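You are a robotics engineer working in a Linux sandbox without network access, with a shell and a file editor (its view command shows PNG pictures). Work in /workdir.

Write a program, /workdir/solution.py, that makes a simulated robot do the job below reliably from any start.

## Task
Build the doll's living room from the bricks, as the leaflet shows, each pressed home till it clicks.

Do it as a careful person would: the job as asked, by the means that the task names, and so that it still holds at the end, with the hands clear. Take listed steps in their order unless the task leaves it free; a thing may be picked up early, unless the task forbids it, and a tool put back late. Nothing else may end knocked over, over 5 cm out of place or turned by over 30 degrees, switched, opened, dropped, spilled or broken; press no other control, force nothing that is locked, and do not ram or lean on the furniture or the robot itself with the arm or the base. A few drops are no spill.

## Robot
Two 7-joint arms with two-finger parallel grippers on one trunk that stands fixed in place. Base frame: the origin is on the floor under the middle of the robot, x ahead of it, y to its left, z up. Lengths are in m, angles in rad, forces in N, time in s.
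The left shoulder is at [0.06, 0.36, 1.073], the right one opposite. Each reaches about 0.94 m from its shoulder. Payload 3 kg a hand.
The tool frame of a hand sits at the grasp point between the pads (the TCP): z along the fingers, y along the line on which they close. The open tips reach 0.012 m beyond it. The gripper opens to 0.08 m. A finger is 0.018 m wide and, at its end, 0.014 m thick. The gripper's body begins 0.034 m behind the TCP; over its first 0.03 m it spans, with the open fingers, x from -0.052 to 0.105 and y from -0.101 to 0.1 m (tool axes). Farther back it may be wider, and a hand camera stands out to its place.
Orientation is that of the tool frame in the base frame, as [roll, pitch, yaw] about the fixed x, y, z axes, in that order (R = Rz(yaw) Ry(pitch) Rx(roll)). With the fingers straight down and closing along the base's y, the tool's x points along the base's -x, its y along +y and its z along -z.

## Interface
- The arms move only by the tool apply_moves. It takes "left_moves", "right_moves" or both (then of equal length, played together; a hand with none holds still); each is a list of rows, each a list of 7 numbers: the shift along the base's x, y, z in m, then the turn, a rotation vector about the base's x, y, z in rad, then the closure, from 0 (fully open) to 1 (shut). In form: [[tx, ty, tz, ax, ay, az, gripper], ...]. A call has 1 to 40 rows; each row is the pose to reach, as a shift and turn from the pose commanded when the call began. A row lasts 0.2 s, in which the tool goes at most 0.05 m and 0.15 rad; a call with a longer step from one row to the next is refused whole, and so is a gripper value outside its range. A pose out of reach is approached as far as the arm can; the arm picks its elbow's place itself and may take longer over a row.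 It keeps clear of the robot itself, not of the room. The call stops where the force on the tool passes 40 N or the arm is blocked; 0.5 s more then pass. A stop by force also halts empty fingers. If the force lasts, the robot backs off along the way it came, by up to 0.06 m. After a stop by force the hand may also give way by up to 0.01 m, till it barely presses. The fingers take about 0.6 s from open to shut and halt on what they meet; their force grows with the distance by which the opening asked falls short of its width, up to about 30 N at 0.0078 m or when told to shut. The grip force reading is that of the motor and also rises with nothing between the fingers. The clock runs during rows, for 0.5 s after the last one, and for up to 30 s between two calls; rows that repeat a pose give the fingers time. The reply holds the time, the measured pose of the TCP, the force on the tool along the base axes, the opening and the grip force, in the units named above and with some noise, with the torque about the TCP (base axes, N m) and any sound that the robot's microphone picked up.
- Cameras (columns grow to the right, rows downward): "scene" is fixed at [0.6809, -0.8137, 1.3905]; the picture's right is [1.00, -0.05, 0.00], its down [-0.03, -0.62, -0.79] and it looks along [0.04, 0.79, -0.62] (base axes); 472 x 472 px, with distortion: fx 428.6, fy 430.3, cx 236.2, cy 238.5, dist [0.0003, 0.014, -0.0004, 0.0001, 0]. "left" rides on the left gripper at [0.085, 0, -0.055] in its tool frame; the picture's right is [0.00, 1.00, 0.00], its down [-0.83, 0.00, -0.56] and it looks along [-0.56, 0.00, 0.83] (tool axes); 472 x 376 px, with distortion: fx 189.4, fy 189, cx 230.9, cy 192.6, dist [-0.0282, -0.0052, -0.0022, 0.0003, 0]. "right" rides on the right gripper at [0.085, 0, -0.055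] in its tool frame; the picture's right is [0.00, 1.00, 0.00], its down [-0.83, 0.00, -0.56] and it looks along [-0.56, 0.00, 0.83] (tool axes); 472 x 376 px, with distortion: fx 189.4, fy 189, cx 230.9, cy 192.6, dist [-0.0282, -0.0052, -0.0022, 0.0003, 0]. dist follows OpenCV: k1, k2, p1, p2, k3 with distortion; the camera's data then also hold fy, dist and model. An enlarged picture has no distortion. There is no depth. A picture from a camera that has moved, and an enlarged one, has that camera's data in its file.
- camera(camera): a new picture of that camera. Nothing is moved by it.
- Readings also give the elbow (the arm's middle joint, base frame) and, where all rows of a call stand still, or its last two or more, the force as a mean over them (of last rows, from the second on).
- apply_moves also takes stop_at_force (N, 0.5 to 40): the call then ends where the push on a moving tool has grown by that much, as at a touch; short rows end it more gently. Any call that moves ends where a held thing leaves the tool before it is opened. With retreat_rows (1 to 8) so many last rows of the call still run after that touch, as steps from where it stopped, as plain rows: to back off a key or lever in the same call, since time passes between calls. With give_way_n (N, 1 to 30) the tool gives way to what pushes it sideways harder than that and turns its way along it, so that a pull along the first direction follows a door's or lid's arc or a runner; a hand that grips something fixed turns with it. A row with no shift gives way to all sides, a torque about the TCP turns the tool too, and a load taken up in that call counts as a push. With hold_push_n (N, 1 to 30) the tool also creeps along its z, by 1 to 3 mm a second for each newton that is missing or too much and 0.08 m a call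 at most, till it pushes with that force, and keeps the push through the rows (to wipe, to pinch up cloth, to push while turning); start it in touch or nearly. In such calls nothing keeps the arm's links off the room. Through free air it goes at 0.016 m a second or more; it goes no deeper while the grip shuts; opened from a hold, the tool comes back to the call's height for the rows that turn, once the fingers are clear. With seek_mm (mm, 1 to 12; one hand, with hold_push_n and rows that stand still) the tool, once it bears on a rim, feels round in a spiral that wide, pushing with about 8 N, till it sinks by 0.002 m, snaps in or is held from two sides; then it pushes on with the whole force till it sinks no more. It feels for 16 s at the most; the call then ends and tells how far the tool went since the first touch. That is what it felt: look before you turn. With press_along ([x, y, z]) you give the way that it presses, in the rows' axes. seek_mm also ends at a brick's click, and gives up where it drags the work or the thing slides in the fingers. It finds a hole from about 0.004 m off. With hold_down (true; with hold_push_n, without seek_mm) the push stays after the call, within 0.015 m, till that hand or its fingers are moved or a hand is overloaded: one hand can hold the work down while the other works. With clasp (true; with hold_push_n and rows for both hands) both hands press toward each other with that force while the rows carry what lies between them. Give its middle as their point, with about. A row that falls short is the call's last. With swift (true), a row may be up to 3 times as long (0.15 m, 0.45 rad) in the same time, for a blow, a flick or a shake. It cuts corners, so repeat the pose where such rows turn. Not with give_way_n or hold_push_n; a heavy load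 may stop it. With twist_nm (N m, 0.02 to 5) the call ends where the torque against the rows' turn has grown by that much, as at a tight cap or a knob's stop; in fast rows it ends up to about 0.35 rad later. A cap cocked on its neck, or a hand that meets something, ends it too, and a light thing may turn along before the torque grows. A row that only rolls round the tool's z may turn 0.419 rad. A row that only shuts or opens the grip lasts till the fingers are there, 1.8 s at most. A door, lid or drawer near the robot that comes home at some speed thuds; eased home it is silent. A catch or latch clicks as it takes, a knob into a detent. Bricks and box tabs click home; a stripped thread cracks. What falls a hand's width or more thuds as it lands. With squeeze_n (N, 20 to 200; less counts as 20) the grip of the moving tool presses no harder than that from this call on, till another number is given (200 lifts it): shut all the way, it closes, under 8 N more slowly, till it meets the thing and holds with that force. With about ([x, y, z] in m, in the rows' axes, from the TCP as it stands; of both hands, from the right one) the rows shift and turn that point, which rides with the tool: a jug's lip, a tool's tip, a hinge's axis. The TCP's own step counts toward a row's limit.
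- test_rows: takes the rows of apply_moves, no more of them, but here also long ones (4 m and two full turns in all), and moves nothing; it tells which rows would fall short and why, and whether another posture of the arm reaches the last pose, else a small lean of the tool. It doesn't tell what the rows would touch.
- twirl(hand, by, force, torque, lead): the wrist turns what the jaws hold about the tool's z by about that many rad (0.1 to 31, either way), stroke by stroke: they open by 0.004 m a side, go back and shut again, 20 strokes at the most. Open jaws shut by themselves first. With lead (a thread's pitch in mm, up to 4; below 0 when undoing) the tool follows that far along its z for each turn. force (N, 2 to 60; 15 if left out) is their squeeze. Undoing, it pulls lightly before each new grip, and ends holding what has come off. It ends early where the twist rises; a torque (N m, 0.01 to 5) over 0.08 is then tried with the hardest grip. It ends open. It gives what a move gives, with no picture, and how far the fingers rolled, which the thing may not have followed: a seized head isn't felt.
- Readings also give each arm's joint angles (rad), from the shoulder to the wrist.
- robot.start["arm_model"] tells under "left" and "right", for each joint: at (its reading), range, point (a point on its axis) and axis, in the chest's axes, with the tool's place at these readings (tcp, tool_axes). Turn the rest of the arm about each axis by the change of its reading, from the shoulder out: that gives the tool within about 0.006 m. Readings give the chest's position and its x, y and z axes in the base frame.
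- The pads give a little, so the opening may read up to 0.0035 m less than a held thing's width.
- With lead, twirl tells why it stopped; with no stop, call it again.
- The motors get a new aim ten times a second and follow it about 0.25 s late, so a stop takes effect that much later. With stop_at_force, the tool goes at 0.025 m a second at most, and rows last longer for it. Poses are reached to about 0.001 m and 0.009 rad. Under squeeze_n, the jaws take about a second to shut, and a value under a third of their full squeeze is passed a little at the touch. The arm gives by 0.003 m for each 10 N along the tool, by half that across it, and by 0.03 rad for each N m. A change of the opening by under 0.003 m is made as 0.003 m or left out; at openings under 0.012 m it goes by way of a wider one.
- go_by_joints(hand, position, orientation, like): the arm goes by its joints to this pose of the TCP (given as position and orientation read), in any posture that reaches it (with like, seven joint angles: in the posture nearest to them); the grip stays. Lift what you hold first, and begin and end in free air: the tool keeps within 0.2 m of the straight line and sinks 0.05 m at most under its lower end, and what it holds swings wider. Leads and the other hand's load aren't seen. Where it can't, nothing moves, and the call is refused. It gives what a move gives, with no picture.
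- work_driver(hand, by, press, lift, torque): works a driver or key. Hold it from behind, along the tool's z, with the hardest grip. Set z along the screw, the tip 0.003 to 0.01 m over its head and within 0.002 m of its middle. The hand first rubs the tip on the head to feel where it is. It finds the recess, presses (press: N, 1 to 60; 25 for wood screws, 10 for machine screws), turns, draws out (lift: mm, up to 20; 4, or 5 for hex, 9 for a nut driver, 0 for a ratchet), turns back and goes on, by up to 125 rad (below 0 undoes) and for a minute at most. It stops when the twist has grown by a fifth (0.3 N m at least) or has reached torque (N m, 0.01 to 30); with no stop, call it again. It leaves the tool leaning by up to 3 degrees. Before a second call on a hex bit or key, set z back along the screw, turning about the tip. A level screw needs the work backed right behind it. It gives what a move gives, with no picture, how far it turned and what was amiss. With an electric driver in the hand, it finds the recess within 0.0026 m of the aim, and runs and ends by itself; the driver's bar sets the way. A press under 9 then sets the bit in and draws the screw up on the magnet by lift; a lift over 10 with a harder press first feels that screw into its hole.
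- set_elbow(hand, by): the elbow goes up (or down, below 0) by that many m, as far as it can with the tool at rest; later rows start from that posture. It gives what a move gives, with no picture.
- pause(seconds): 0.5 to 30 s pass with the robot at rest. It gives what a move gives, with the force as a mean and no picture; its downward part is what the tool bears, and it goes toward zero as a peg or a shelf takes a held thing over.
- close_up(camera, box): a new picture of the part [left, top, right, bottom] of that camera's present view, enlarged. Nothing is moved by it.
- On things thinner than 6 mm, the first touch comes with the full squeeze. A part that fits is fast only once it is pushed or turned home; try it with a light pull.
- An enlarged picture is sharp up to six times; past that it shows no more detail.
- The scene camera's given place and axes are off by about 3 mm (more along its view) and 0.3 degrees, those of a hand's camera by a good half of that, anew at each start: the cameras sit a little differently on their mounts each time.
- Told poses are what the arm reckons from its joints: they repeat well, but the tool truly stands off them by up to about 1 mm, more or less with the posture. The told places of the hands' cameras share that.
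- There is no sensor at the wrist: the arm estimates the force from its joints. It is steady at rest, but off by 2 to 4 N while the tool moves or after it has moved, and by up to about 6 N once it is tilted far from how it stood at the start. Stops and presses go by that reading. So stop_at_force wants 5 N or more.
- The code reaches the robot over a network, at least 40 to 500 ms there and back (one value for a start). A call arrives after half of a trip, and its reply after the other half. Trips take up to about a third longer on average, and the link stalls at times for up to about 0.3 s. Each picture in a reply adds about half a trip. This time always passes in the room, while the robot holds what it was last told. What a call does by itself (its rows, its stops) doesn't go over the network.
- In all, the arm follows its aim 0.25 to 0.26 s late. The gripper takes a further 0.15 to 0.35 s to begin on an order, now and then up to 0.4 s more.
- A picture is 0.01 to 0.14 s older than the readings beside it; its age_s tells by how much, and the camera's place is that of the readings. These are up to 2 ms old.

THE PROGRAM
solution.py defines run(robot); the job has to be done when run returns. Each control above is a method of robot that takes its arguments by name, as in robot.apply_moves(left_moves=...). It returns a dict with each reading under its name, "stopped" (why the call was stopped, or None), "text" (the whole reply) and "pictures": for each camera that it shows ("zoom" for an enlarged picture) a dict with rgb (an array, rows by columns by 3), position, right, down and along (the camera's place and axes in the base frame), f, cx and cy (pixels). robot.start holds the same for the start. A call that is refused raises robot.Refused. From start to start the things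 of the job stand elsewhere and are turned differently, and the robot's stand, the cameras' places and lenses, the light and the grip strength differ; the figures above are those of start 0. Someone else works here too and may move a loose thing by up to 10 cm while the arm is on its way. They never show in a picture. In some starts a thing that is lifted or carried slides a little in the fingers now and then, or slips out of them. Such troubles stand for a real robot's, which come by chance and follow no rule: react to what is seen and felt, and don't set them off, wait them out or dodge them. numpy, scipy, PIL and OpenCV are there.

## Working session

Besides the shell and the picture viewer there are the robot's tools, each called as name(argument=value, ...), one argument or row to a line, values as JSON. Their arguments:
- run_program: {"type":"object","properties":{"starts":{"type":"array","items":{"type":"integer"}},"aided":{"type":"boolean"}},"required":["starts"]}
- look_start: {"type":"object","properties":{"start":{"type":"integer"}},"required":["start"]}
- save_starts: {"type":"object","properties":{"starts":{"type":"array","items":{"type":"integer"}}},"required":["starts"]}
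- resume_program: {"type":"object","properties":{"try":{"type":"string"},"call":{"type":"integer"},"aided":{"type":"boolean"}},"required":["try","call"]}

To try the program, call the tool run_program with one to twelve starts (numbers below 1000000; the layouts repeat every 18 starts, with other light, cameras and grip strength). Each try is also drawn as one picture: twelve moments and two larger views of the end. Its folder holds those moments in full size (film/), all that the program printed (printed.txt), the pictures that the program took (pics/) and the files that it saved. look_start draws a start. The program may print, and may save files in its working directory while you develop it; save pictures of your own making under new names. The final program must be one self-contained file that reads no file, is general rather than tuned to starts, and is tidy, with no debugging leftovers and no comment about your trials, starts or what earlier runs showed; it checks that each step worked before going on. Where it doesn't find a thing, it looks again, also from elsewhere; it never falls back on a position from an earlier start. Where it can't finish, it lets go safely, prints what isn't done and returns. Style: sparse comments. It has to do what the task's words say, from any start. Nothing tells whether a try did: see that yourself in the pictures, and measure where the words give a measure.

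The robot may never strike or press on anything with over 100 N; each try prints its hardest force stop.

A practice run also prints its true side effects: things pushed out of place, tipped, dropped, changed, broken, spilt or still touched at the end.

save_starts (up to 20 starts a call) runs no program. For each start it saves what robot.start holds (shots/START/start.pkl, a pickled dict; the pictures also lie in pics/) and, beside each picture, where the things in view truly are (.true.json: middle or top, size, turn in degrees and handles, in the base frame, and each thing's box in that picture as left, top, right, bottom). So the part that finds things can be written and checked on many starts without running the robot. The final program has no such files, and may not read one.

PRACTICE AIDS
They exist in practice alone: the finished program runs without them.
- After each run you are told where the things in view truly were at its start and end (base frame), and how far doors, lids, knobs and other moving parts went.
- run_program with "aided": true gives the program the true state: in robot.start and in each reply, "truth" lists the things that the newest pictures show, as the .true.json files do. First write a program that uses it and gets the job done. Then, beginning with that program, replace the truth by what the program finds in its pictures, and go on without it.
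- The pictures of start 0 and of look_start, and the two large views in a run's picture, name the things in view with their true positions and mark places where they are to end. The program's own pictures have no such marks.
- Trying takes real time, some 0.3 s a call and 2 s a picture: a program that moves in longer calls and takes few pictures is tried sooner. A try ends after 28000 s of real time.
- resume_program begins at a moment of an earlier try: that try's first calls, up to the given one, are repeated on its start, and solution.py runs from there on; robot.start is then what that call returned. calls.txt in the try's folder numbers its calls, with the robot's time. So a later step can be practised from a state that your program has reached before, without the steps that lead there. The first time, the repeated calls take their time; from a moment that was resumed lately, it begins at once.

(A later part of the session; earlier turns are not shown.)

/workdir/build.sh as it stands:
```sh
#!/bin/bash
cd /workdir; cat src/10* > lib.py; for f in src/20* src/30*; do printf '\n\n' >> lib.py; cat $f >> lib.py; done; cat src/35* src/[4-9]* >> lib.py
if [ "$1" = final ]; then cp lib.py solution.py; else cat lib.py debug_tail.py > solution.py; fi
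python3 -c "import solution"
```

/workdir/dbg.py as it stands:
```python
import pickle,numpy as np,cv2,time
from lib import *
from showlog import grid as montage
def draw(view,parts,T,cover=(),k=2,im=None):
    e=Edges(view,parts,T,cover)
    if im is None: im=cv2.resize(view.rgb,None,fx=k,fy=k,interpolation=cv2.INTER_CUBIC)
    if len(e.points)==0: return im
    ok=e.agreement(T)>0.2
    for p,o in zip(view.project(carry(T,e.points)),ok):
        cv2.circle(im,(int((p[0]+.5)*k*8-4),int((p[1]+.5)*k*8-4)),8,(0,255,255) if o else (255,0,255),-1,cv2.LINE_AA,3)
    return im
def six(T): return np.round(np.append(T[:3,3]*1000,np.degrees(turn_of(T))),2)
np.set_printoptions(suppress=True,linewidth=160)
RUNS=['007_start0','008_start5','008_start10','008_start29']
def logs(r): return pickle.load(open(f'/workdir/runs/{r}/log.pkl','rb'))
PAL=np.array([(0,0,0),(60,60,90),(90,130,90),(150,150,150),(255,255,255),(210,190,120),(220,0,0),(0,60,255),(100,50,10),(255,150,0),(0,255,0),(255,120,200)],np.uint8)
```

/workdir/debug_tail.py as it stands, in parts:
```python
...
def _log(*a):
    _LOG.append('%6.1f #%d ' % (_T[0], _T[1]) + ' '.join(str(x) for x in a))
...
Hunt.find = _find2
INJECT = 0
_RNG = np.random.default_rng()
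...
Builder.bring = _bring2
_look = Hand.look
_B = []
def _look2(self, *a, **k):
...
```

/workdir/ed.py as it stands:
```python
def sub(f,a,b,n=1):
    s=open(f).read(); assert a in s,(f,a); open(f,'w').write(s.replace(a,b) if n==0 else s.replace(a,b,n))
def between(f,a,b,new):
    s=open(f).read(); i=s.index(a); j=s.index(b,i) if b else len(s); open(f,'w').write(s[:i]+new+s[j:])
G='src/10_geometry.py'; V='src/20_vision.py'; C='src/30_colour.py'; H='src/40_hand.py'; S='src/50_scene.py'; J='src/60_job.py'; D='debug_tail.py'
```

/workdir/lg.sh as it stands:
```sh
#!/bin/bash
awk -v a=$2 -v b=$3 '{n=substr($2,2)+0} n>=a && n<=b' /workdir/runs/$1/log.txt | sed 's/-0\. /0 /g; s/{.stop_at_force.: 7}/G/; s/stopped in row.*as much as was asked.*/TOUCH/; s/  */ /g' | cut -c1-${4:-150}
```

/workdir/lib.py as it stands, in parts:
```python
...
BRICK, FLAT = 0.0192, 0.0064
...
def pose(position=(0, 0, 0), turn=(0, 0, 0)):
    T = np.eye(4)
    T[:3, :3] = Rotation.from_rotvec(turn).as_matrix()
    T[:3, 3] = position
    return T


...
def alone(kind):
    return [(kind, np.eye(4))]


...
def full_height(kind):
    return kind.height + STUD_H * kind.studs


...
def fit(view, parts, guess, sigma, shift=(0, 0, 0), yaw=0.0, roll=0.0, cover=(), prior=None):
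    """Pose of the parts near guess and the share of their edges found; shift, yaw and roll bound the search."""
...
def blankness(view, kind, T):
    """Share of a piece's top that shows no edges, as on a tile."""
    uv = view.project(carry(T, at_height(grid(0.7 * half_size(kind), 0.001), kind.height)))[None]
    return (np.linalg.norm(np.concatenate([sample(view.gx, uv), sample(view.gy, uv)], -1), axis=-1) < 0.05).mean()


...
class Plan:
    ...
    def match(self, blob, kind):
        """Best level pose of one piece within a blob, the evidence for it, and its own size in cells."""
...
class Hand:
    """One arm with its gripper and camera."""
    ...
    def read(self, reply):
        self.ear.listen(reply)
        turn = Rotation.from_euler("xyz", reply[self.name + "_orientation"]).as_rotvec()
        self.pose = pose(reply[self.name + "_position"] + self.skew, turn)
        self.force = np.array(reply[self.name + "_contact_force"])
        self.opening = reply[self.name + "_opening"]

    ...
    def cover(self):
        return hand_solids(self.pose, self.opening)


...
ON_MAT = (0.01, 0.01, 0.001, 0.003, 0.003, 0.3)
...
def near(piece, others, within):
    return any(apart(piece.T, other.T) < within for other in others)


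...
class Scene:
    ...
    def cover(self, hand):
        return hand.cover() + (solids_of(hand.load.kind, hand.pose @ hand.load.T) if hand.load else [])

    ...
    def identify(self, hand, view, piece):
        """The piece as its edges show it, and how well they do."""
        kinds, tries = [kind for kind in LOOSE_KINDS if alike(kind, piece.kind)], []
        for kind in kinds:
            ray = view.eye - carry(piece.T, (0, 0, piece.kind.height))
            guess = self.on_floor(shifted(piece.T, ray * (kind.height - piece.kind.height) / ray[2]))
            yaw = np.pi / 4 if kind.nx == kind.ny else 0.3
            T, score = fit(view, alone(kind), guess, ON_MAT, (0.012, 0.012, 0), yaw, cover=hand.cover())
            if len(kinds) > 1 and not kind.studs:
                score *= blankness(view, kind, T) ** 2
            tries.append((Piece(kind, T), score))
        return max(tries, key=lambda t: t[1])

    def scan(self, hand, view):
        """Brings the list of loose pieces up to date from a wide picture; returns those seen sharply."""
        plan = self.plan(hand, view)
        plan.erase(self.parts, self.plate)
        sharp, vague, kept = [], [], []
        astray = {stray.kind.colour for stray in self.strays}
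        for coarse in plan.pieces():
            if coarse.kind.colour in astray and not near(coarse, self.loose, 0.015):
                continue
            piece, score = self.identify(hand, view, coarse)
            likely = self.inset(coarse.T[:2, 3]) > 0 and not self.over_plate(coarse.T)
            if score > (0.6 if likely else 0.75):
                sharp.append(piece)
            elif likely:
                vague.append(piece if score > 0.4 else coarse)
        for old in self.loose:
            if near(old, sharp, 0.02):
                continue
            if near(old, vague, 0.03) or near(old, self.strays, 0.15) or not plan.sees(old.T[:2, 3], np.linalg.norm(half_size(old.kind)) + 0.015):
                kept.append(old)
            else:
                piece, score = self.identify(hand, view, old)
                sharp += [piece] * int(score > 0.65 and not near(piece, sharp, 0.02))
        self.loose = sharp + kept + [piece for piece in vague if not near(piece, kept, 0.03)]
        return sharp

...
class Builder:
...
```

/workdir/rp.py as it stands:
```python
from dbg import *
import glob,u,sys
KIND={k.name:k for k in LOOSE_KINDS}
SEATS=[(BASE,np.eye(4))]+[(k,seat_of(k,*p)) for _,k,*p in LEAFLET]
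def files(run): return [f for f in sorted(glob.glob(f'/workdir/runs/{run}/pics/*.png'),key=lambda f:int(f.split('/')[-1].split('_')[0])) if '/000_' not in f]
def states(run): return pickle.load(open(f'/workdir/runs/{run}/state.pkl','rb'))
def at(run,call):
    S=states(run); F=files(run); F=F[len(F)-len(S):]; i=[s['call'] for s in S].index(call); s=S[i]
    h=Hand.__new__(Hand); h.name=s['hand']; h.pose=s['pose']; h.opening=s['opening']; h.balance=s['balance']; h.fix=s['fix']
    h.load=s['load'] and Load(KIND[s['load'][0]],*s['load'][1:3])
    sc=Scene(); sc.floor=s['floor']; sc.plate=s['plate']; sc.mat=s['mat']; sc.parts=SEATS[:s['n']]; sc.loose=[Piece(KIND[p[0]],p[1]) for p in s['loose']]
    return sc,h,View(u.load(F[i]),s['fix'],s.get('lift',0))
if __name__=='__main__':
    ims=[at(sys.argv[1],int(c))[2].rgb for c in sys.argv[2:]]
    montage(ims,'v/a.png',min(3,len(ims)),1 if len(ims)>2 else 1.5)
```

View /workdir/runs/020_start200/film.png

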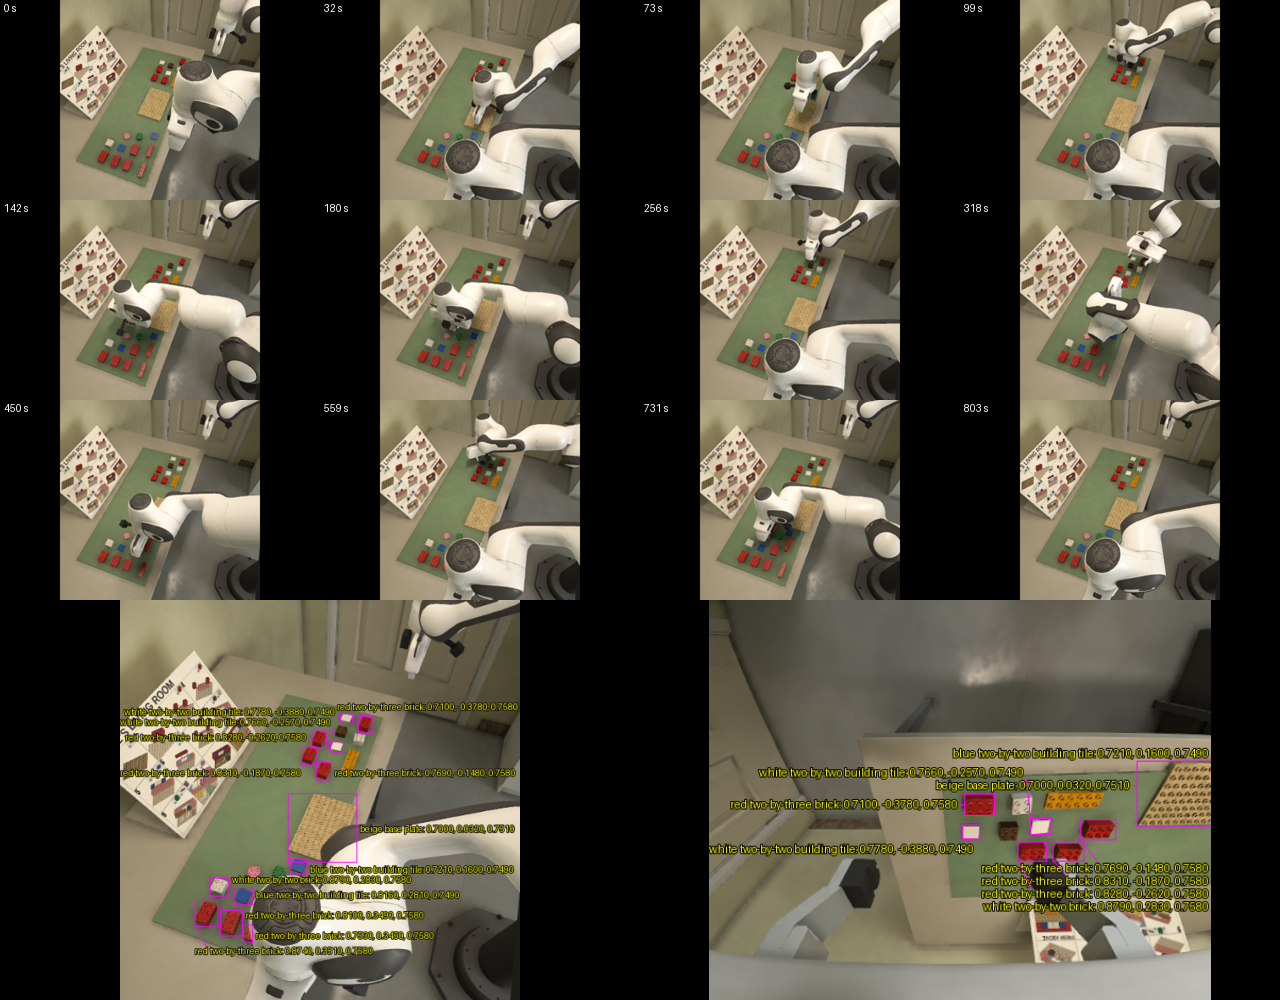

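```bash
cd /workdir && python3 - <<'E'
from rp import *
for s in states('020_start207'):
    if 30<s['call']<200: print(s['call'],s['hand'],[(p[0],six(p[1])[:2].round()) for p in s['loose'] if np.linalg.norm(p[1][:2,3]-(0.69,-0.357))<0.045])
E
./lg.sh 020_start207 124 137 | cut -c1-120;  ./lg.sh 020_start207 151 194 | grep -v -e " mv " -e fit -e close_up -e misfit| cut -c1-120 | head -50; python3 rp.py 020_start207 136 142 151
```

```text
32 right [('white 2x2 brick', array([ 696., -353.]))]
34 right [('white 2x2 brick', array([ 696., -353.]))]
36 right [('white 2x2 brick', array([ 696., -353.]))]
41 right [('white 2x2 brick', array([ 696., -353.]))]
48 right []
61 left []
67 left []
68 left []
70 left []
72 left []
74 left []
76 left []
82 left []
94 right []
100 right []
102 right []
104 right []
106 right []
109 left []
116 left []
129 right []
135 right []
136 right [('white 2x2 brick', array([ 690., -363.]))]
138 right [('white 2x2 brick', array([ 690., -363.]))]
140 right [('white 2x2 brick', array([ 690., -363.]))]
142 right [('white 2x2 brick', array([ 690., -363.]))]
144 right [('white 2x2 brick', array([ 690., -363.]))]
151 right [('white 2x2 brick', array([ 690., -363.]))]
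152 right [('blue tile', array([ 690., -357.]))]
154 right [('blue tile', array([ 690., -357.]))]
156 right [('blue tile', array([ 690., -357.]))]
158 right [('blue tile', array([ 690., -357.]))]
161 left [('blue tile', array([ 690., -357.]))]
164 right [('blue tile', array([ 690., -357.]))]
167 left [('blue tile', array([ 690., -357.]))]
170 right [('blue tile', array([ 690., -357.]))]
173 left [('blue tile', array([ 690., -357.]))]
176 right [('blue tile', array([ 690., -357.]))]
179 left [('blue tile', array([ 690., -357.]))]
182 right [('blue tile', array([ 690., -357.]))]
185 left [('blue tile', array([ 690., -357.]))]
188 right [('blue tile', array([ 690., -357.]))]
191 left [('blue tile', array([ 690., -357.]))]
198 left [('blue tile', array([ 690., -357.]))]
 275.3 #124 mv r 5 [ 0. -40. 0.] [0. 0. 0.] -> [0.7196, -0.0612, 0.9454] F [-0.5, -1.1, -1.1] o 0.0304 33.7 
 278.7 #125 mv l 14 [-120. 379.5 40.6] [90. 0. 0.] -> [0.5985, 0.4203, 0.9864] F [-1.9, 0.0, 1.0] o 0.08 0.0 
 282.2 #126 mv r 14 [ 0.9 -89.2 0.4] [-89.9 0 0. ] -> [0.7209, -0.1504, 0.9467] F [0.0, -0.1, -0.9] o 0.0304 34.3 
 283.8 #127 mv r 4 [ 29.6 -50. -50.9] [0 0. 0.] -> [0.7503, -0.2001, 0.8955] F [0.1, -2.2, -0.4] o 0.0304 34.1 
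 283.8 #127 put_down 
 285.8 #128 mv r 7 [ -60. -156. -82.] [ 0. 0 0.] -> [0.6906, -0.3563, 0.8131] F [-0.4, 1.5, -0.4] o 0.0304 34.0 
 285.8 #129 camera {'camera': 'right'} 
 285.8 #129 fit see_load blue tile [-0.25 -0.26 3.43 | -0.03 0.00 0.22] 0.84
 285.8 #129 fit see_load blue tile [-0.07 -0.00 0.05 | -0.00 -0.00 0.23] 0.84
 285.8 #129 see_load => True [-0.26 -0.07 5.15 | 127.53 127.03 -0.00]
 285.8 #129 identify => red 2x3 brick 695 -423 88 z 0.2 d 0.5 0.94
 285.8 #129 identify => brown 2x2 brick 760 -366 89 z 0.1 d 0.1 0.92
 285.8 #129 identify => red 2x3 brick 819 -313 90 z -0.1 d 2.1 0.89
 285.8 #129 identify => white tile 822 -382 -5 z -0.1 d 1.7 0.82
 288.2 #130 mv r 1 [ 0. 0. -16.4] [ 0. 0 0.] -> [0.6907, -0.3549, 0.7972] F [-0.2, 1.0, -1.3] o 0.0304 33.9 
 290.8 #131 mv r 10 [ -0.1 -1.4 -37.9] [ 0. 0 0.] -> [0.691, -0.357, 0.7606] F [0.9, 0.3, 1.7] o 0.0304 33.5 G 
 292.8 #132 mv r 3 [0. 0. 0.] [ 0. 0 0.] -> [0.6903, -0.3571, 0.7587] F [0.3, 0.8, -0.2] o 0.0384 0.1 
 294.6 #133 mv r 6 [ 0. 0. 74.3] [ 0. 0 0.] -> [0.6904, -0.3578, 0.8335] F [-0.2, -0.3, -1.8] o 0.0384 0.0 
 294.6 #133 recover 
 296.4 #134 mv r 6 [ 0. 0. 62.1] [ 0. 0 0.] -> [0.6909, -0.3571, 0.8953] F [1.2, 0.4, -1.5] o 0.0384 0.0 
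 296.4 #134 take_stock 
 296.4 #135 camera {'camera': 'right'} 
 296.4 #135 fit track_plate base plate [1.92 -6.67 -0.87 | -0.02 0.02 -0.36] 0.58
 296.4 #135 misfit 0.0000
 296.4 #135 identify => white 2x2 brick 345 -65 55 z 0.1 d 31.7 0.35
 296.4 #135 identify => white 2x2 brick 690 -363 4 z -0.1 d 8.9 0.44
 296.4 #135 identify => red 2x3 brick 695 -423 87 z -0.2 d 0.2 0.90
 296.4 #135 identify => orange 2x6 plate 700 -258 -1 z -0.0 d 1.4 0.85
 296.4 #135 identify => white tile 757 -306 2 z -0.0 d 2.1 0.92
 296.4 #135 identify => brown 2x2 brick 760 -366 89 z 0.0 d 0.7 0.86
 296.4 #135 identify => red 2x3 brick 819 -313 90 z -0.1 d 0.8 0.87
 296.4 #135 identify => white tile 822 -382 85 z -0.0 d 1.8 0.70
 296.4 #135 identify => red 2x3 brick 825 -238 88 z -0.1 d 2.5 0.80
 296.4 #135 retrieve 
 296.4 #136 camera {'camera': 'right'} 
 296.4 #136 fit track_plate base plate [-0.05 -0.18 -0.75 | -0.02 0.01 0.00] 0.56
 296.4 #136 misfit 0.0000
 296.4 #136 locate blue tile [ 0.691 -0.356 0.753]
 303.6 #137 mv r 14 [ 0 0.7 -19.5] [ 0 0 -89.7] -> [0.6905, -0.3571, 0.8763] F [1.0, -0.8, -1.2] o 0.08 0.0 
 342.1 #151 camera {'camera': 'right'} 
 342.1 #151 identify => blue tile 690 -357 -0 z 0.1 d 1.3 0.87
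 342.1 #151 identify => red 2x3 brick 695 -423 87 z -0.1 d 0.4 0.91
 342.1 #151 identify => orange 2x6 plate 700 -258 -1 z -0.0 d 1.1 0.86
 342.1 #151 identify => white tile 757 -305 2 z -0.0 d 2.0 0.93
 342.1 #151 identify => brown 2x2 brick 760 -366 -1 z 0.0 d 0.6 0.87
 342.1 #151 identify => red 2x3 brick 818 -312 90 z -0.1 d 1.0 0.91
 342.1 #151 identify => red 2x3 brick 825 -238 88 z -0.1 d 0.6 0.84
 342.1 #151 identify => white 2x2 brick 817 -176 88 z -0.0 d 2.3 0.73
 342.1 #151 identify => white tile 822 -382 85 z -0.0 d 1.5 0.72
 342.1 #151 retrieve 
 342.1 #152 camera {'camera': 'right'} 
 342.1 #152 locate blue tile [ 0.689 -0.36 0.771]
 357.1 #158 hunt [689.77 -357.94 754.20 | 127.40 126.85 -0.99] tilt 179 z 8.0 score 0.98 worth -0.02 t 3
 357.1 #158 locate => None
 365.0 #161 camera {'camera': 'left'} 
 370.3 #164 camera {'camera': 'right'} 
 376.3 #167 camera {'camera': 'left'} 
 382.9 #170 camera {'camera': 'right'} 
 388.6 #173 camera {'camera': 'left'} 
 392.8 #176 camera {'camera': 'right'} 
 397.3 #179 camera {'camera': 'left'} 
 402.3 #182 camera {'camera': 'right'} 
 407.5 #185 camera {'camera': 'left'} 
 412.5 #188 camera {'camera': 'right'} 
 412.5 #188 add ======== 0 red 1x4 brick [
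 412.5 #188 pick left [690.46 296.04 746.20 | 0.00 0.00 -0.53] cost 0.08 final True gap 0.032 heading -91 tilt 0
 419.2 #191 camera {'camera': 'left'} 
 419.2 #191 identify => white tile 641 297 89 z 0.1 d 6.5 0.25
 419.2 #191 identify => red 1x4 brick 691 199 -1 z -0.1 d 2.1 0.83
 419.2 #191 identify => red 1x4 brick 692 294 -0 z -0.1 d 0.2 0.95
 419.2 #191 identify => red 2x3 brick 768 296 91 z -0.0 d 0.4 0.91
 419.2 #191 identify => pink round plate 828 166 2 z -0.1 d 1.3 0.80
 419.2 #191 identify => blue tile 829 229 86 z -0.3 d 1.1 0.98
 419.2 #191 identify => white 2x2 brick 891 229 89 z 0.2 d 1.4 0.77
 426.5 #194 INJECTED flip
 426.5 #194 turn_over 
```

View /workdir/v/a.png

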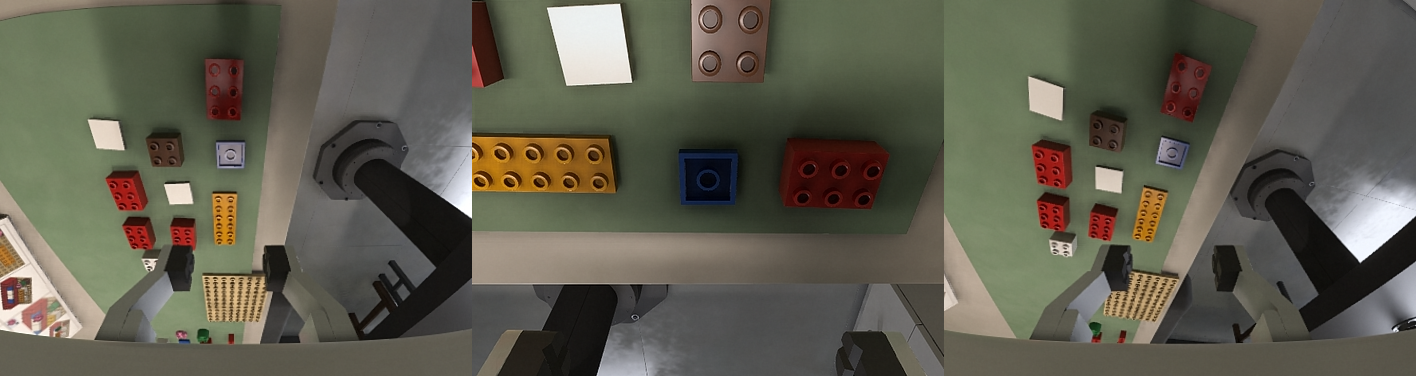

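```bash
cd /workdir && cat > t21.py <<'E'
from rp import *
import re,collections
def flipped(view,hand,piece):
    kind,T=piece
    F=T@pose((0,0,full_height(kind)),(np.pi,0,0))
    return fit(view,alone(kind),F,ON_MAT,(0.004,0.004,0),0.03,cover=hand.cover())[1]
res=collections.defaultdict(list)
for run in sys.argv[1:]:
    L=open(f'runs/{run}/log.txt').read().split('\n'); S=states(run); calls=[s['call'] for s in S]
    for i,l in enumerate(L):
        m=re.match(r'\s*[\d.]+ #(\d+) pick \w+ \[([\d.-]+) ([\d.-]+)',l)
        if not m: continue
        c=int(m[1]); xy=np.array([float(m[2]),float(m[3])])/1000
        j=next(j for j,x in enumerate(calls) if x>c)
        if j+1>=len(S): continue
        sc,h,v=at(run,calls[j])
        P=[p for p in sc.loose if np.linalg.norm(p.T[:2,3]-xy)<0.005]
        if not P: continue
        p,s=sc.identify(h,v,P[0]); f=flipped(v,h,p)
        res[p.kind.name].append((f,s))
        if f>0.62: print(run,calls[j],p.kind.name,'%.2f flipped %.2f'%(s,f))
for k,v in res.items(): v=np.array(v); print(k,len(v),np.percentile(v[:,0],[10,50,90,100]).round(2),np.percentile(v[:,1],[0,10,50]).round(2))
E
python3 t21.py 013_start108 013_start109 013_start110 013_start111 013_start112 013_start113 016_start202 016_start208 016_start201
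```

```text
013_start108 569 pink round plate 0.83 flipped 0.68
013_start109 495 white 2x2 brick 0.98 flipped 0.68
013_start109 554 green round brick 0.91 flipped 0.64
013_start110 301 red 1x4 brick 0.94 flipped 0.63
013_start110 469 white 2x2 brick 0.98 flipped 0.71
013_start110 481 white 2x2 brick 0.96 flipped 0.65
013_start111 122 red 2x3 brick 0.92 flipped 0.64
013_start111 483 white 2x2 brick 0.96 flipped 0.64
013_start112 326 red 1x4 brick 0.97 flipped 0.63
013_start112 471 white 2x2 brick 0.98 flipped 0.62
013_start112 554 pink round plate 0.87 flipped 0.68
016_start202 452 blue tile 0.89 flipped 0.96
016_start202 567 blue tile 0.97 flipped 0.96
016_start202 699 blue tile 0.94 flipped 0.95
016_start202 832 blue tile 0.96 flipped 0.94
016_start202 964 blue tile 0.92 flipped 0.94
016_start202 1099 blue tile 0.88 flipped 0.89
016_start202 1230 blue tile 0.97 flipped 0.95
016_start202 1440 blue tile 0.97 flipped 0.99
016_start202 1570 blue tile 0.92 flipped 0.94
016_start208 971 red 1x4 brick 0.98 flipped 0.64
016_start208 1029 red 2x3 brick 0.54 flipped 0.97
016_start208 1365 white 2x2 brick 0.54 flipped 0.98
016_start208 1486 white 2x2 brick 0.52 flipped 0.97
016_start208 1603 white 2x2 brick 0.47 flipped 0.98
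016_start208 1722 white 2x2 brick 0.49 flipped 0.95
016_start208 1839 white 2x2 brick 0.44 flipped 0.98
016_start208 1955 white 2x2 brick 0.56 flipped 0.99
016_start208 2072 white 2x2 brick 0.47 flipped 0.98
016_start208 2194 white 2x2 brick 0.54 flipped 0.99
016_start201 1170 pink round plate 0.50 flipped 0.92
016_start201 1286 pink round plate 0.52 flipped 0.91
016_start201 1399 pink round plate 0.49 flipped 0.89
016_start201 1514 pink round plate 0.49 flipped 0.92
016_start201 1788 pink round plate 0.54 flipped 0.93
red 2x3 brick 89 [0.48 0.53 0.57 0.97] [0.1  0.9  0.93]
white tile 25 [0.45 0.5  0.53 0.56] [0.23 0.73 0.83]
blue tile 31 [0.52 0.55 0.95 0.99] [0.37 0.92 1.  ]
red 1x4 brick 19 [0.52 0.59 0.63 0.64] [0.9  0.91 0.96]
brown 2x2 brick 10 [0.47 0.54 0.57 0.6 ] [0.89 0.9  0.96]
white 2x2 brick 31 [0.53 0.6  0.98 0.99] [0.44 0.49 0.92]
orange 2x6 plate 8 [0.47 0.49 0.51 0.51] [0.91 0.91 0.92]
green round brick 8 [0.5  0.57 0.61 0.64] [0.76 0.8  0.84]
pink round plate 12 [0.56 0.68 0.92 0.93] [0.49 0.49 0.81]
```

```bash
cd /workdir && python3 - <<'E'
from ed import *
sub(S,'''                score *= blankness(view, kind, T) ** 2
''','''                score *= blankness(view, kind, T) ** 2
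            if not kind.studs:
                overturned = T @ pose((0, 0, FLAT), (np.pi, 0, 0))
                score *= fit(view, alone(kind), overturned, ON_MAT, cover=hand.cover())[1] < 0.8
''')
sub(S,'''            if coarse.kind.colour in astray and not near(coarse, self.loose, 0.015):
                continue
''','''            new = not near(coarse, self.loose, 0.015)
            if new and coarse.kind.colour in astray:
                continue
''')
sub(S,'''            elif likely:
''','''            elif likely and not (new and astray):
''')
E
./build.sh; for a in "016_start209 300 309" "016_start206 796 806" "016_start200 89 98" "016_start208 174 184"; do ./lg.sh $a 170 | grep -v -e identify -e misfit; echo; done
```

```text
 672.7 #300 mv r 20 [ 5.9 8.1 -29.3] [ 2.7 -20.1 135.1] -> [0.8146, -0.3326, 0.8881] F [-1.4, 1.6, -0.4] o 0.046 0.2 
 673.9 #301 mv r 14 [ 4. 5.5 -20.2] [10.3 6.6 93.3] -> [0.8133, -0.3325, 0.8879] F [-0.3, 2.9, 0.8] o 0.046 0.0 
 673.9 #302 close_up {'camera': 'right', 'box': [161, 140, 327, 272]} 
 673.9 #302 fit see_shift white tile [-0.14 -0.17 0.03 | -0.07 -0.09 -0.06] 0.95
 673.9 #302 see_shift => [-0.1 -0.2 0. ]
 676.0 #303 mv r 20 [ 7.6 8.2 -55.2] [ 3.2 -19.9 133.7] -> [0.8124, -0.3316, 0.8872] F [-1.1, 3.0, -1.0] o 0.046 0.2 
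 677.3 #304 mv r 14 [ 5.2 5.7 -37.9] [10.2 6.6 92.4] -> [0.8104, -0.3326, 0.8865] F [-0.8, 2.3, -0.9] o 0.046 0.1 
 678.6 #305 mv r 20 [ 9.3 8.3 -74.8] [ 3.6 -19.5 132.5] -> [0.8093, -0.3323, 0.8857] F [-2.8, 3.4, -1.9] o 0.046 0.2 G 
 679.8 #306 mv r 14 [ 6.4 5.7 -51.4] [10.1 6.6 91.5] -> [0.8076, -0.3328, 0.8848] F [-1.4, 3.0, -1.5] o 0.046 0.1 G 
 681.8 #307 mv r 3 [0. 0. 0.] [0 0 -0.] -> [0.808, -0.3324, 0.8851] F [0.3, 3.4, -1.1] o 0.0 20.5 
 683.9 #308 mv r 3 [0. 0. 0.] [0 0 -0.] -> [0.808, -0.3324, 0.8851] F [0.4, 3.5, -1.0] o 0.0452 0.1 
 683.9 #308 SETBACK in retrieve the grip on the white tile missed
 683.9 #308 recover 
 685.2 #309 mv r 1 [-14.7 -0.5 10.8] [0 0 -0.] -> [0.7927, -0.3328, 0.8956] F [-1.2, 4.0, -0.9] o 0.0452 0.0 
 685.2 #309 take_stock 

1518.9 #796 close_up {'camera': 'left', 'box': [119, 133, 328, 299]} 
1518.9 #796 fit track_plate base plate [0.00 0.00 0.00 | 0.00 0.00 0.00] 0.00
1518.9 #796 hunt [812.76 350.58 752.50 | -127.21 -126.29 -1.40] tilt 179 z 6.8 score 1.00 worth 1.42 t 2
1518.9 #796 locate => [812.76 350.58 752.50 | -127.21 -126.29 -1.40]
1518.9 #796 any_grasp => left cost 21.62 w 0.032 gap 0.046 heading -90 lean -10 held [1.46 -0.00 8.68 | -0.10 11.16 0.01]
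1524.7 #797 mv l 20 [ 6. -8.2 -38. ] [ 0.4 -36.5 -112.1] -> [0.8035, 0.3623, 0.8888] F [-0.7, 0.2, -0.6] o 0.0455 0.0 
1525.7 #798 mv l 6 [ 1.6 -2.2 -10.3] [ -8.1 -2.5 -31.2] -> [0.8008, 0.3619, 0.8875] F [-1.6, 1.5, 0.8] o 0.0455 0.1 
1525.7 #799 close_up {'camera': 'left', 'box': [138, 147, 305, 279]} 
1525.7 #799 fit see_shift blue tile [0.07 0.26 -0.04 | 0.04 0.03 0.09] 1.00
1525.7 #799 see_shift => [ 0.1 0.3 0 ]
1527.3 #800 mv l 20 [ 10. -8.2 -75.3] [ -2.3 -37.6 -112.5] -> [0.7995, 0.3624, 0.8857] F [-1.5, 1.8, 0.0] o 0.0455 0.1 
1528.5 #801 mv l 5 [ 2.2 -1.8 -16.5] [ -6.7 -1.9 -25.3] -> [0.797, 0.3624, 0.8831] F [-1.8, 0.5, -0.2] o 0.0455 0.0 
1529.7 #802 mv l 20 [ 12.1 -8. -92.2] [ -0.5 -33.3 -99.9] -> [0.795, 0.3615, 0.8773] F [-2.4, 3.9, 0.2] o 0.0455 0.0 G 
1530.8 #803 mv l 7 [ 3.9 -2.6 -29.8] [ -8.9 -3.4 -33. ] -> [0.7926, 0.3615, 0.8728] F [-1.1, 2.6, 1.3] o 0.0455 0.1 G 
1532.5 #804 mv l 3 [0. 0. 0.] [0 0 0.] -> [0.7926, 0.3615, 0.8736] F [-1.5, 2.8, 0.1] o 0.0 16.3 
1534.3 #805 mv l 3 [0. 0. 0.] [0 0 0.] -> [0.7926, 0.3615, 0.8736] F [-1.2, 3.1, 0.2] o 0.0452 0.2 
1534.3 #805 SETBACK in retrieve the grip on the blue tile missed
1534.3 #805 recover 
1535.7 #806 mv l 4 [-13.7 0 22. ] [ 0. 0 0.] -> [0.7782, 0.3617, 0.8955] F [-0.4, 1.6, -0.6] o 0.0452 0.1 
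1535.7 #806 take_stock 

 215.7 #89 close_up {'camera': 'left', 'box': [110, 117, 329, 290]} 
 215.7 #89 fit track_plate base plate [-0.00 0.00 0.00 | 0.00 0.00 0.00] 0.00
 215.7 #89 hunt [854.39 116.00 760.87 | 50.44 93.94 94.08] tilt 90 z 15.2 score 0.85 worth 0.90 t 5
 215.7 #89 locate => [854.39 116.00 760.87 | 50.44 93.94 94.08]
 215.7 #89 any_grasp => left cost 16.06 w 0.048 gap 0.062 heading -146 lean 32 held [-16.06 -0.12 7.58 | -44.48 45.17 -80.86]
 225.8 #90 mv l 20 [ 36.8 -9.9 -34.7] [ 27.3 15.9 -117. ] -> [0.8225, 0.1325, 0.8726] F [-1.1, -0.6, 0.9] o 0.0615 0.1 
 227.5 #91 mv l 5 [ 8. -2.2 -7.6] [ 4.3 -3.9 -26.1] -> [0.8303, 0.1309, 0.8651] F [-0.7, 0.5, 0.0] o 0.0615 0.1 
 227.5 #92 close_up {'camera': 'left', 'box': [129, 123, 322, 277]} 
 227.5 #92 fit see_shift red 2x3 brick [0.61 0.86 -0.01 | 0.02 -0.18 -0.03] 0.79
 227.5 #92 see_shift => [ 0.6 0.9 0 ]
 229.3 #93 mv l 20 [ 33.9 -9.5 -59.8] [ 35.3 4.6 -100.9] -> [0.8323, 0.1301, 0.8606] F [1.2, -0.4, 0.9] o 0.0615 0.0 
 230.5 #94 mv l 20 [ 31.3 -8.5 -82. ] [ 31.5 2.5 -92.4] -> [0.8313, 0.1305, 0.8587] F [1.5, 1.1, 0.4] o 0.0615 0.1 G 
 231.5 #95 mv l 1 [ 0.7 -0.2 -1.7] [ 0.4 -0.4 -2. ] -> [0.8314, 0.1305, 0.8574] F [0.9, 0.1, 1.7] o 0.0615 0.1 G 
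 233.6 #96 mv l 3 [0. 0. 0.] [0 0. 0.] -> [0.8315, 0.1306, 0.8572] F [1.2, 0.8, 1.6] o 0.0 32.2 
 235.6 #97 mv l 3 [0. 0. 0.] [0 0. 0.] -> [0.8315, 0.1306, 0.8572] F [1.2, 0.8, 1.6] o 0.0619 0.0 
 235.6 #97 SETBACK in retrieve the grip on the red 2x3 brick missed
 235.6 #97 recover 
 237.3 #98 mv l 5 [-10.2 3. 39.5] [0 0 -0.] -> [0.8215, 0.1333, 0.8968] F [0.9, -0.5, -1.4] o 0.0619 0.1 
 237.3 #98 take_stock 

 400.2 #174 close_up {'camera': 'left', 'box': [111, 128, 321, 295]} 
 400.2 #174 fit track_plate base plate [-1.29 1.20 -0.01 | -0.00 0.00 -0.37] 0.72
 400.2 #174 hunt [800.13 140.13 765.61 | -115.87 129.03 -16.22] tilt 168 z 22.9 score 0.98 worth 1.00 t 5
 400.2 #174 locate => [800.13 140.13 765.61 | -115.87 129.03 -16.22]
 400.2 #174 any_grasp => left cost 20.35 w 0.048 gap 0.062 heading -186 lean -0 held [-1.97 -0.30 -0.38 | 7.12 11.47 89.34]
 410.8 #175 mv l 20 [ 2.3 -17. -31. ] [ -4.4 -19.8 -133. ] -> [0.7974, 0.1716, 0.8884] F [2.1, 1.6, -2.3] o 0.0619 0.0 
 411.7 #176 mv l 16 [ 1.9 -13.5 -24.6] [ -10.8 9.9 -105.6] -> [0.7971, 0.1708, 0.8879] F [2.6, 1.8, 0.2] o 0.0619 0.1 
 411.7 #177 close_up {'camera': 'left', 'box': [121, 126, 302, 270]} 
 411.7 #177 fit see_shift red 2x3 brick [-0.24 0.57 -0.03 | 0.17 0.01 -0.36] 0.98
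 411.7 #177 see_shift => [-0.2 0.6 0 ]
 413.5 #178 mv l 20 [ 3.2 -17.1 -43. ] [ -4.7 -19.5 -131.9] -> [0.7954, 0.1714, 0.8877] F [2.5, -0.5, -0.2] o 0.0619 0.0 
 414.4 #179 mv l 16 [ 2.5 -13.5 -34. ] [ -10.7 9.8 -104.7] -> [0.7953, 0.1715, 0.8863] F [2.6, 0.6, 0.0] o 0.0619 0.2 
 415.6 #180 mv l 20 [ 4.2 -17.5 -66.5] [ -4.8 -19.6 -130.8] -> [0.7933, 0.1727, 0.8853] F [5.1, -0.5, 0.5] o 0.0619 0.0 G 
 416.6 #181 mv l 16 [ 3.3 -13.9 -52.7] [ -10.9 9.8 -103.9] -> [0.7919, 0.1734, 0.8856] F [1.5, 1.3, 0.4] o 0.0619 0.1 G 
 418.7 #182 mv l 3 [0. 0. 0.] [0. 0. 0.] -> [0.792, 0.1733, 0.8856] F [1.5, 1.2, 0.4] o 0.0 21.8 
 420.7 #183 mv l 3 [0. 0. 0.] [0 0. -0.] -> [0.792, 0.1733, 0.8856] F [1.5, 1.2, 0.4] o 0.0622 0.0 
 420.7 #183 SETBACK in retrieve the grip on the red 2x3 brick missed
 420.7 #183 recover 
 421.7 #184 mv l 1 [-11.5 2.9 9.1] [ 0. 0 -0.] -> [0.7806, 0.1763, 0.894] F [0.8, 0.6, 0.6] o 0.0622 0.1 
 421.7 #184 take_stock 
```

```bash
cd /workdir && python3 - <<'E'
from ed import *
sub(D,'INJECT = 0','INJECT = 0.8')
sub(D,"_look = Hand.look\n","""_mend = Builder.mend
_MISS = _RNG.integers(0, 60)
def _mend2(self):
    if INJECT and len(self.todo) == _MISS:
        _log('INJECTED missed click'); self.ear.fast -= 1
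    _mend(self)
Builder.mend = _mend2
_look = Hand.look
""")
E
./build.sh; rm -rf src_021; cp -r src src_021
```

```text
(no output)
```

run_program(
  starts=[400,401,402,403,404,405,406,407,408,409,410,411],
)

```text
start 400: the program ran to its end; ended at 3435 s after 1551 calls; force stops 2, the hardest at 40 N; side effects: none; picture: runs/021_start400/film.png
truly, at the start (base frame, m): beige base plate middle [0.749, -0.016, 0.751], turned -94.0 degrees; red two-by-three brick middle [0.891, 0.342, 0.758], turned -94.0 degrees; red two-by-three brick middle [0.77, 0.346, 0.758], turned 89.0 degrees; red two-by-three brick middle [0.741, -0.187, 0.758], turned 85.0 degrees; red two-by-three brick middle [0.671, -0.372, 0.758], turned 86.0 degrees; red two-by-three brick middle [0.806, -0.191, 0.758], turned -94.0 degrees; red two-by-three brick middle [0.762, 0.271, 0.758], turned -92.0 degrees; blue two-by-two building tile middle [0.828, 0.277, 0.749], turned 85.0 degrees; white two-by-two building tile middle [0.736, -0.256, 0.749], turned -89.0 degrees; white two-by-two building tile middle [0.799, -0.335, 0.749], turned -97.0 degrees; blue two-by-two building tile middle [0.694, 0.173, 0.749], turned 87.0 degrees; red one-by-four brick middle [0.69, 0.252, 0.758], turned 87.0 degrees; red one-by-four brick middle [0.694, 0.346, 0.758], turned 88.0 degrees; red two-by-three brick middle [0.827, 0.345, 0.758], turned 91.0 degrees; red two-by-three brick middle [0.798, -0.265, 0.758], turned -92.0 degrees; white two-by-two brick middle [0.89, 0.273, 0.758], turned 87.0 degrees
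truly, at the end (base frame, m): beige base plate middle [0.717, 0.007, 0.751], turned -107.0 degrees; red two-by-three brick middle [0.778, 0.072, 0.783], turned -17.0 degrees; red two-by-three brick middle [0.769, 0.042, 0.764], turned 163.0 degrees; red two-by-three brick middle [0.75, -0.02, 0.764], turned 163.0 degrees; red two-by-three brick middle [0.732, -0.081, 0.783], turned -17.0 degrees; red two-by-three brick middle [0.732, -0.081, 0.764], turned -17.0 degrees; red two-by-three brick middle [0.778, 0.072, 0.764], turned 163.0 degrees; blue two-by-two building tile middle [0.761, 0.044, 0.775], turned -17.0 degrees; white two-by-two building tile middle [0.752, 0.013, 0.775], turned 164.0 degrees; white two-by-two building tile middle [0.743, -0.017, 0.775], turned 163.0 degrees; blue two-by-two building tile middle [0.734, -0.048, 0.775], turned 73.0 degrees; red one-by-four brick middle [0.761, -0.04, 0.783], turned 73.0 degrees; red one-by-four brick middle [0.78, 0.022, 0.783], turned 73.0 degrees; red two-by-three brick middle [0.76, 0.011, 0.764], turned -17.0 degrees; red two-by-three brick middle [0.741, -0.05, 0.764], turned -17.0 degrees; white two-by-two brick middle [0.7, 0.062, 0.764], turned 73.0 degrees
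trying again: injected drop
trying again: injected drop
trying again: injected drop
trying again: injected drop
trying again: injected drop
trying again: injected drop
trying again: injected drop
trying again: injected drop
trying again: injected drop
trying again: the grip on the orange 2x6 plate missed
trying again: the grip on the orange 2x6 plate missed
trying again: the grip on the orange 2x6 plate missed
trying again: the grip on the orange 2x6 plate missed
trying again: the grip on the orange 2x6 plate missed
trying again: the grip on the orange 2x6 plate missed
trying again: the grip on the orange 2x6 plate missed
trying again: the grip on the orange 2x6 plate missed
stopped: the grip on the orange 2x6 plate missed
not built: the last 3 pieces of the leaflet, from the orange 2x6 plate on
clicks 17 pulled [-0.021  0.018  0.   ]
sim 3435 real 6303

start 401: the program ran to its end; ended at 1923 s after 1016 calls; force stops 0; side effects: none; picture: runs/021_start401/film.png
truly, at the start (base frame, m): beige base plate middle [0.751, -0.057, 0.751], turned -90.0 degrees; red two-by-three brick middle [0.872, 0.31, 0.758], turned -90.0 degrees; red two-by-three brick middle [0.75, 0.306, 0.758], turned 92.0 degrees; red two-by-three brick middle [0.754, -0.227, 0.758], turned 88.0 degrees; red two-by-three brick middle [0.695, -0.416, 0.758], turned 89.0 degrees; red two-by-three brick middle [0.819, -0.227, 0.758], turned -90.0 degrees; red two-by-three brick middle [0.747, 0.23, 0.758], turned -88.0 degrees; blue two-by-two building tile middle [0.812, 0.24, 0.749], turned 88.0 degrees; white two-by-two building tile middle [0.753, -0.297, 0.749], turned -86.0 degrees; white two-by-two building tile middle [0.821, -0.372, 0.749], turned -93.0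 degrees; blue two-by-two building tile middle [0.685, 0.129, 0.749], turned 90.0 degrees; red one-by-four brick middle [0.676, 0.208, 0.758], turned 90.0 degrees; red one-by-four brick middle [0.674, 0.302, 0.758], turned 91.0 degrees; red two-by-three brick middle [0.807, 0.309, 0.758], turned 94.0 degrees; red two-by-three brick middle [0.815, -0.302, 0.758], turned -88.0 degrees; white two-by-two brick middle [0.875, 0.241, 0.758], turned 91.0 degrees
truly, at the end (base frame, m): beige base plate middle [0.733, -0.027, 0.751], turned -89.0 degrees; red two-by-three brick middle [0.772, 0.053, 0.764], turned 1.0 degrees; red two-by-three brick middle [0.773, -0.011, 0.764], turned 1.0 degrees; red two-by-three brick middle [0.774, -0.075, 0.764], turned 1.0 degrees; red two-by-three brick middle [0.774, -0.107, 0.764], turned 1.0 degrees; red two-by-three brick middle [0.772, 0.053, 0.783], turned -179.0 degrees; red two-by-three brick middle [0.773, 0.021, 0.764], turned 1.0 degrees; blue two-by-two building tile middle [0.765, 0.021, 0.775], turned 1.0 degrees; white two-by-two building tile middle [0.765, -0.011, 0.775], turned -89.0 degrees; white two-by-two building tile middle [0.765, -0.043, 0.775], turned -179.0 degrees; blue two-by-two building tile middle [0.766, -0.075, 0.775], turned -179.0 degrees; red one-by-four brick middle [0.79, -0.058, 0.783], turned 91.0 degrees; red one-by-four brick middle [0.789, 0.006, 0.783], turned 91.0 degrees; red two-by-three brick middle [0.773, -0.043, 0.764], turned 1.0 degrees; red two-by-three brick middle [0.774, -0.107, 0.783], turned -179.0 degrees; white two-by-two brick middle [0.701, 0.02, 0.764], turned 91.0 degrees
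trying again: injected drop
trying again: injected drop
trying again: injected drop
trying again: injected drop
trying again: injected drop
trying again: injected drop
trying again: stopped in row 3 (right hand): the held thing left the tool; the commanded pose is now the measured one
trying again: injected drop
trying again: injected drop
trying again: stopped in row 6 (left hand): the held thing left the tool; the commanded pose is now the measured one
trying again: injected drop
trying again: injected drop
trying again: injected drop
the living room is built
clicks 20 pulled [-0.021  0.027  0.   ]
sim 1923 real 3913

start 402: the program ran to its end; ended at 3105 s after 1543 calls; force stops 0; side effects: none; picture: runs/021_start402/film.png
truly, at the start (base frame, m): beige base plate middle [0.745, -0.046, 0.751], turned -90.0 degrees; red two-by-three brick middle [0.865, 0.32, 0.758], turned -90.0 degrees; red two-by-three brick middle [0.743, 0.316, 0.758], turned 92.0 degrees; red two-by-three brick middle [0.748, -0.217, 0.758], turned 88.0 degrees; red two-by-three brick middle [0.69, -0.406, 0.758], turned 90.0 degrees; red two-by-three brick middle [0.814, -0.217, 0.758], turned -90.0 degrees; red two-by-three brick middle [0.74, 0.241, 0.758], turned -88.0 degrees; blue two-by-two building tile middle [0.805, 0.251, 0.749], turned 88.0 degrees; white two-by-two building tile middle [0.748, -0.287, 0.749], turned -86.0 degrees; white two-by-two building tile middle [0.816, -0.361, 0.749], turned -93.0 degrees; blue two-by-two building tile middle [0.679, 0.139, 0.749], turned 90.0 degrees; red one-by-four brick middle [0.669, 0.217, 0.758], turned 90.0 degrees; red one-by-four brick middle [0.668, 0.312, 0.758], turned 91.0 degrees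; red two-by-three brick middle [0.8, 0.319, 0.758], turned 94.0 degrees; red two-by-three brick middle [0.81, -0.292, 0.758], turned -88.0 degrees; white two-by-two brick middle [0.868, 0.252, 0.758], turned 91.0 degrees
truly, at the end (base frame, m): beige base plate middle [0.712, -0.046, 0.751], turned -88.0 degrees; red two-by-three brick middle [0.754, -0.124, 0.784], turned 2.0 degrees; red two-by-three brick middle [0.75, 0.003, 0.764], turned -178.0 degrees; red two-by-three brick middle [0.752, -0.061, 0.764], turned -178.0 degrees; red two-by-three brick middle [0.754, -0.125, 0.764], turned -178.0 degrees; red two-by-three brick middle [0.749, 0.035, 0.783], turned -178.0 degrees; red two-by-three brick middle [0.749, 0.035, 0.764], turned 2.0 degrees; blue two-by-two building tile middle [0.742, 0.003, 0.775], turned 2.0 degrees; white two-by-two building tile middle [0.743, -0.029, 0.775], turned 2.0 degrees; white two-by-two building tile middle [0.744, -0.061, 0.775], turned -178.0 degrees; blue two-by-two building tile middle [0.745, -0.093, 0.775], turned 92.0 degrees; red one-by-four brick middle [0.766, -0.012, 0.783], turned 92.0 degrees; red one-by-four brick middle [0.769, -0.076, 0.783], turned 92.0 degrees; red two-by-three brick middle [0.751, -0.029, 0.764], turned 2.0 degrees; red two-by-three brick middle [0.753, -0.093, 0.764], turned 2.0 degrees; white two-by-two brick middle [0.678, 0.001, 0.764], turned -178.0 degrees
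trying again: injected drop
trying again: injected drop
trying again: injected drop
trying again: stopped in row 4 (right hand): the held thing left the tool; the commanded pose is now the measured one
trying again: injected drop
trying again: injected drop
trying again: the red 1x4 brick is not seen plainly
trying again: the red 1x4 brick is not seen plainly
trying again: the red 1x4 brick is not seen plainly
trying again: the red 1x4 brick is not seen plainly
trying again: injected drop
trying again: the white 2x2 brick has slid in the fingers
trying again: stopped in row 3 (left hand): the held thing left the tool; the commanded pose is now the measured one
trying again: injected drop
trying again: injected drop
trying again: injected drop
the living room is built
clicks 20 pulled [-0.029 -0.     0.   ]
sim 3105 real 5757

start 403: the program ran to its end; ended at 1660 s after 949 calls; force stops 0; side effects: none; picture: runs/021_start403/film.png
truly, at the start (base frame, m): beige base plate middle [0.765, -0.034, 0.751], turned -91.0 degrees; red two-by-three brick middle [0.892, 0.33, 0.758], turned -91.0 degrees; red two-by-three brick middle [0.771, 0.329, 0.758], turned 91.0 degrees; red two-by-three brick middle [0.764, -0.205, 0.758], turned 87.0 degrees; red two-by-three brick middle [0.702, -0.392, 0.758], turned 88.0 degrees; red two-by-three brick middle [0.829, -0.206, 0.758], turned -91.0 degrees; red two-by-three brick middle [0.766, 0.253, 0.758], turned -90.0 degrees; blue two-by-two building tile middle [0.832, 0.262, 0.749], turned 87.0 degrees; white two-by-two building tile middle [0.762, -0.274, 0.749], turned -87.0 degrees; white two-by-two building tile middle [0.828, -0.35, 0.749], turned -95.0 degrees; blue two-by-two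 building tile middle [0.703, 0.153, 0.749], turned 89.0 degrees; red one-by-four brick middle [0.694, 0.232, 0.758], turned 89.0 degrees; red one-by-four brick middle [0.695, 0.326, 0.758], turned 90.0 degrees; red two-by-three brick middle [0.828, 0.33, 0.758], turned 93.0 degrees; red two-by-three brick middle [0.824, -0.281, 0.758], turned -89.0 degrees; white two-by-two brick middle [0.894, 0.261, 0.758], turned 90.0 degrees
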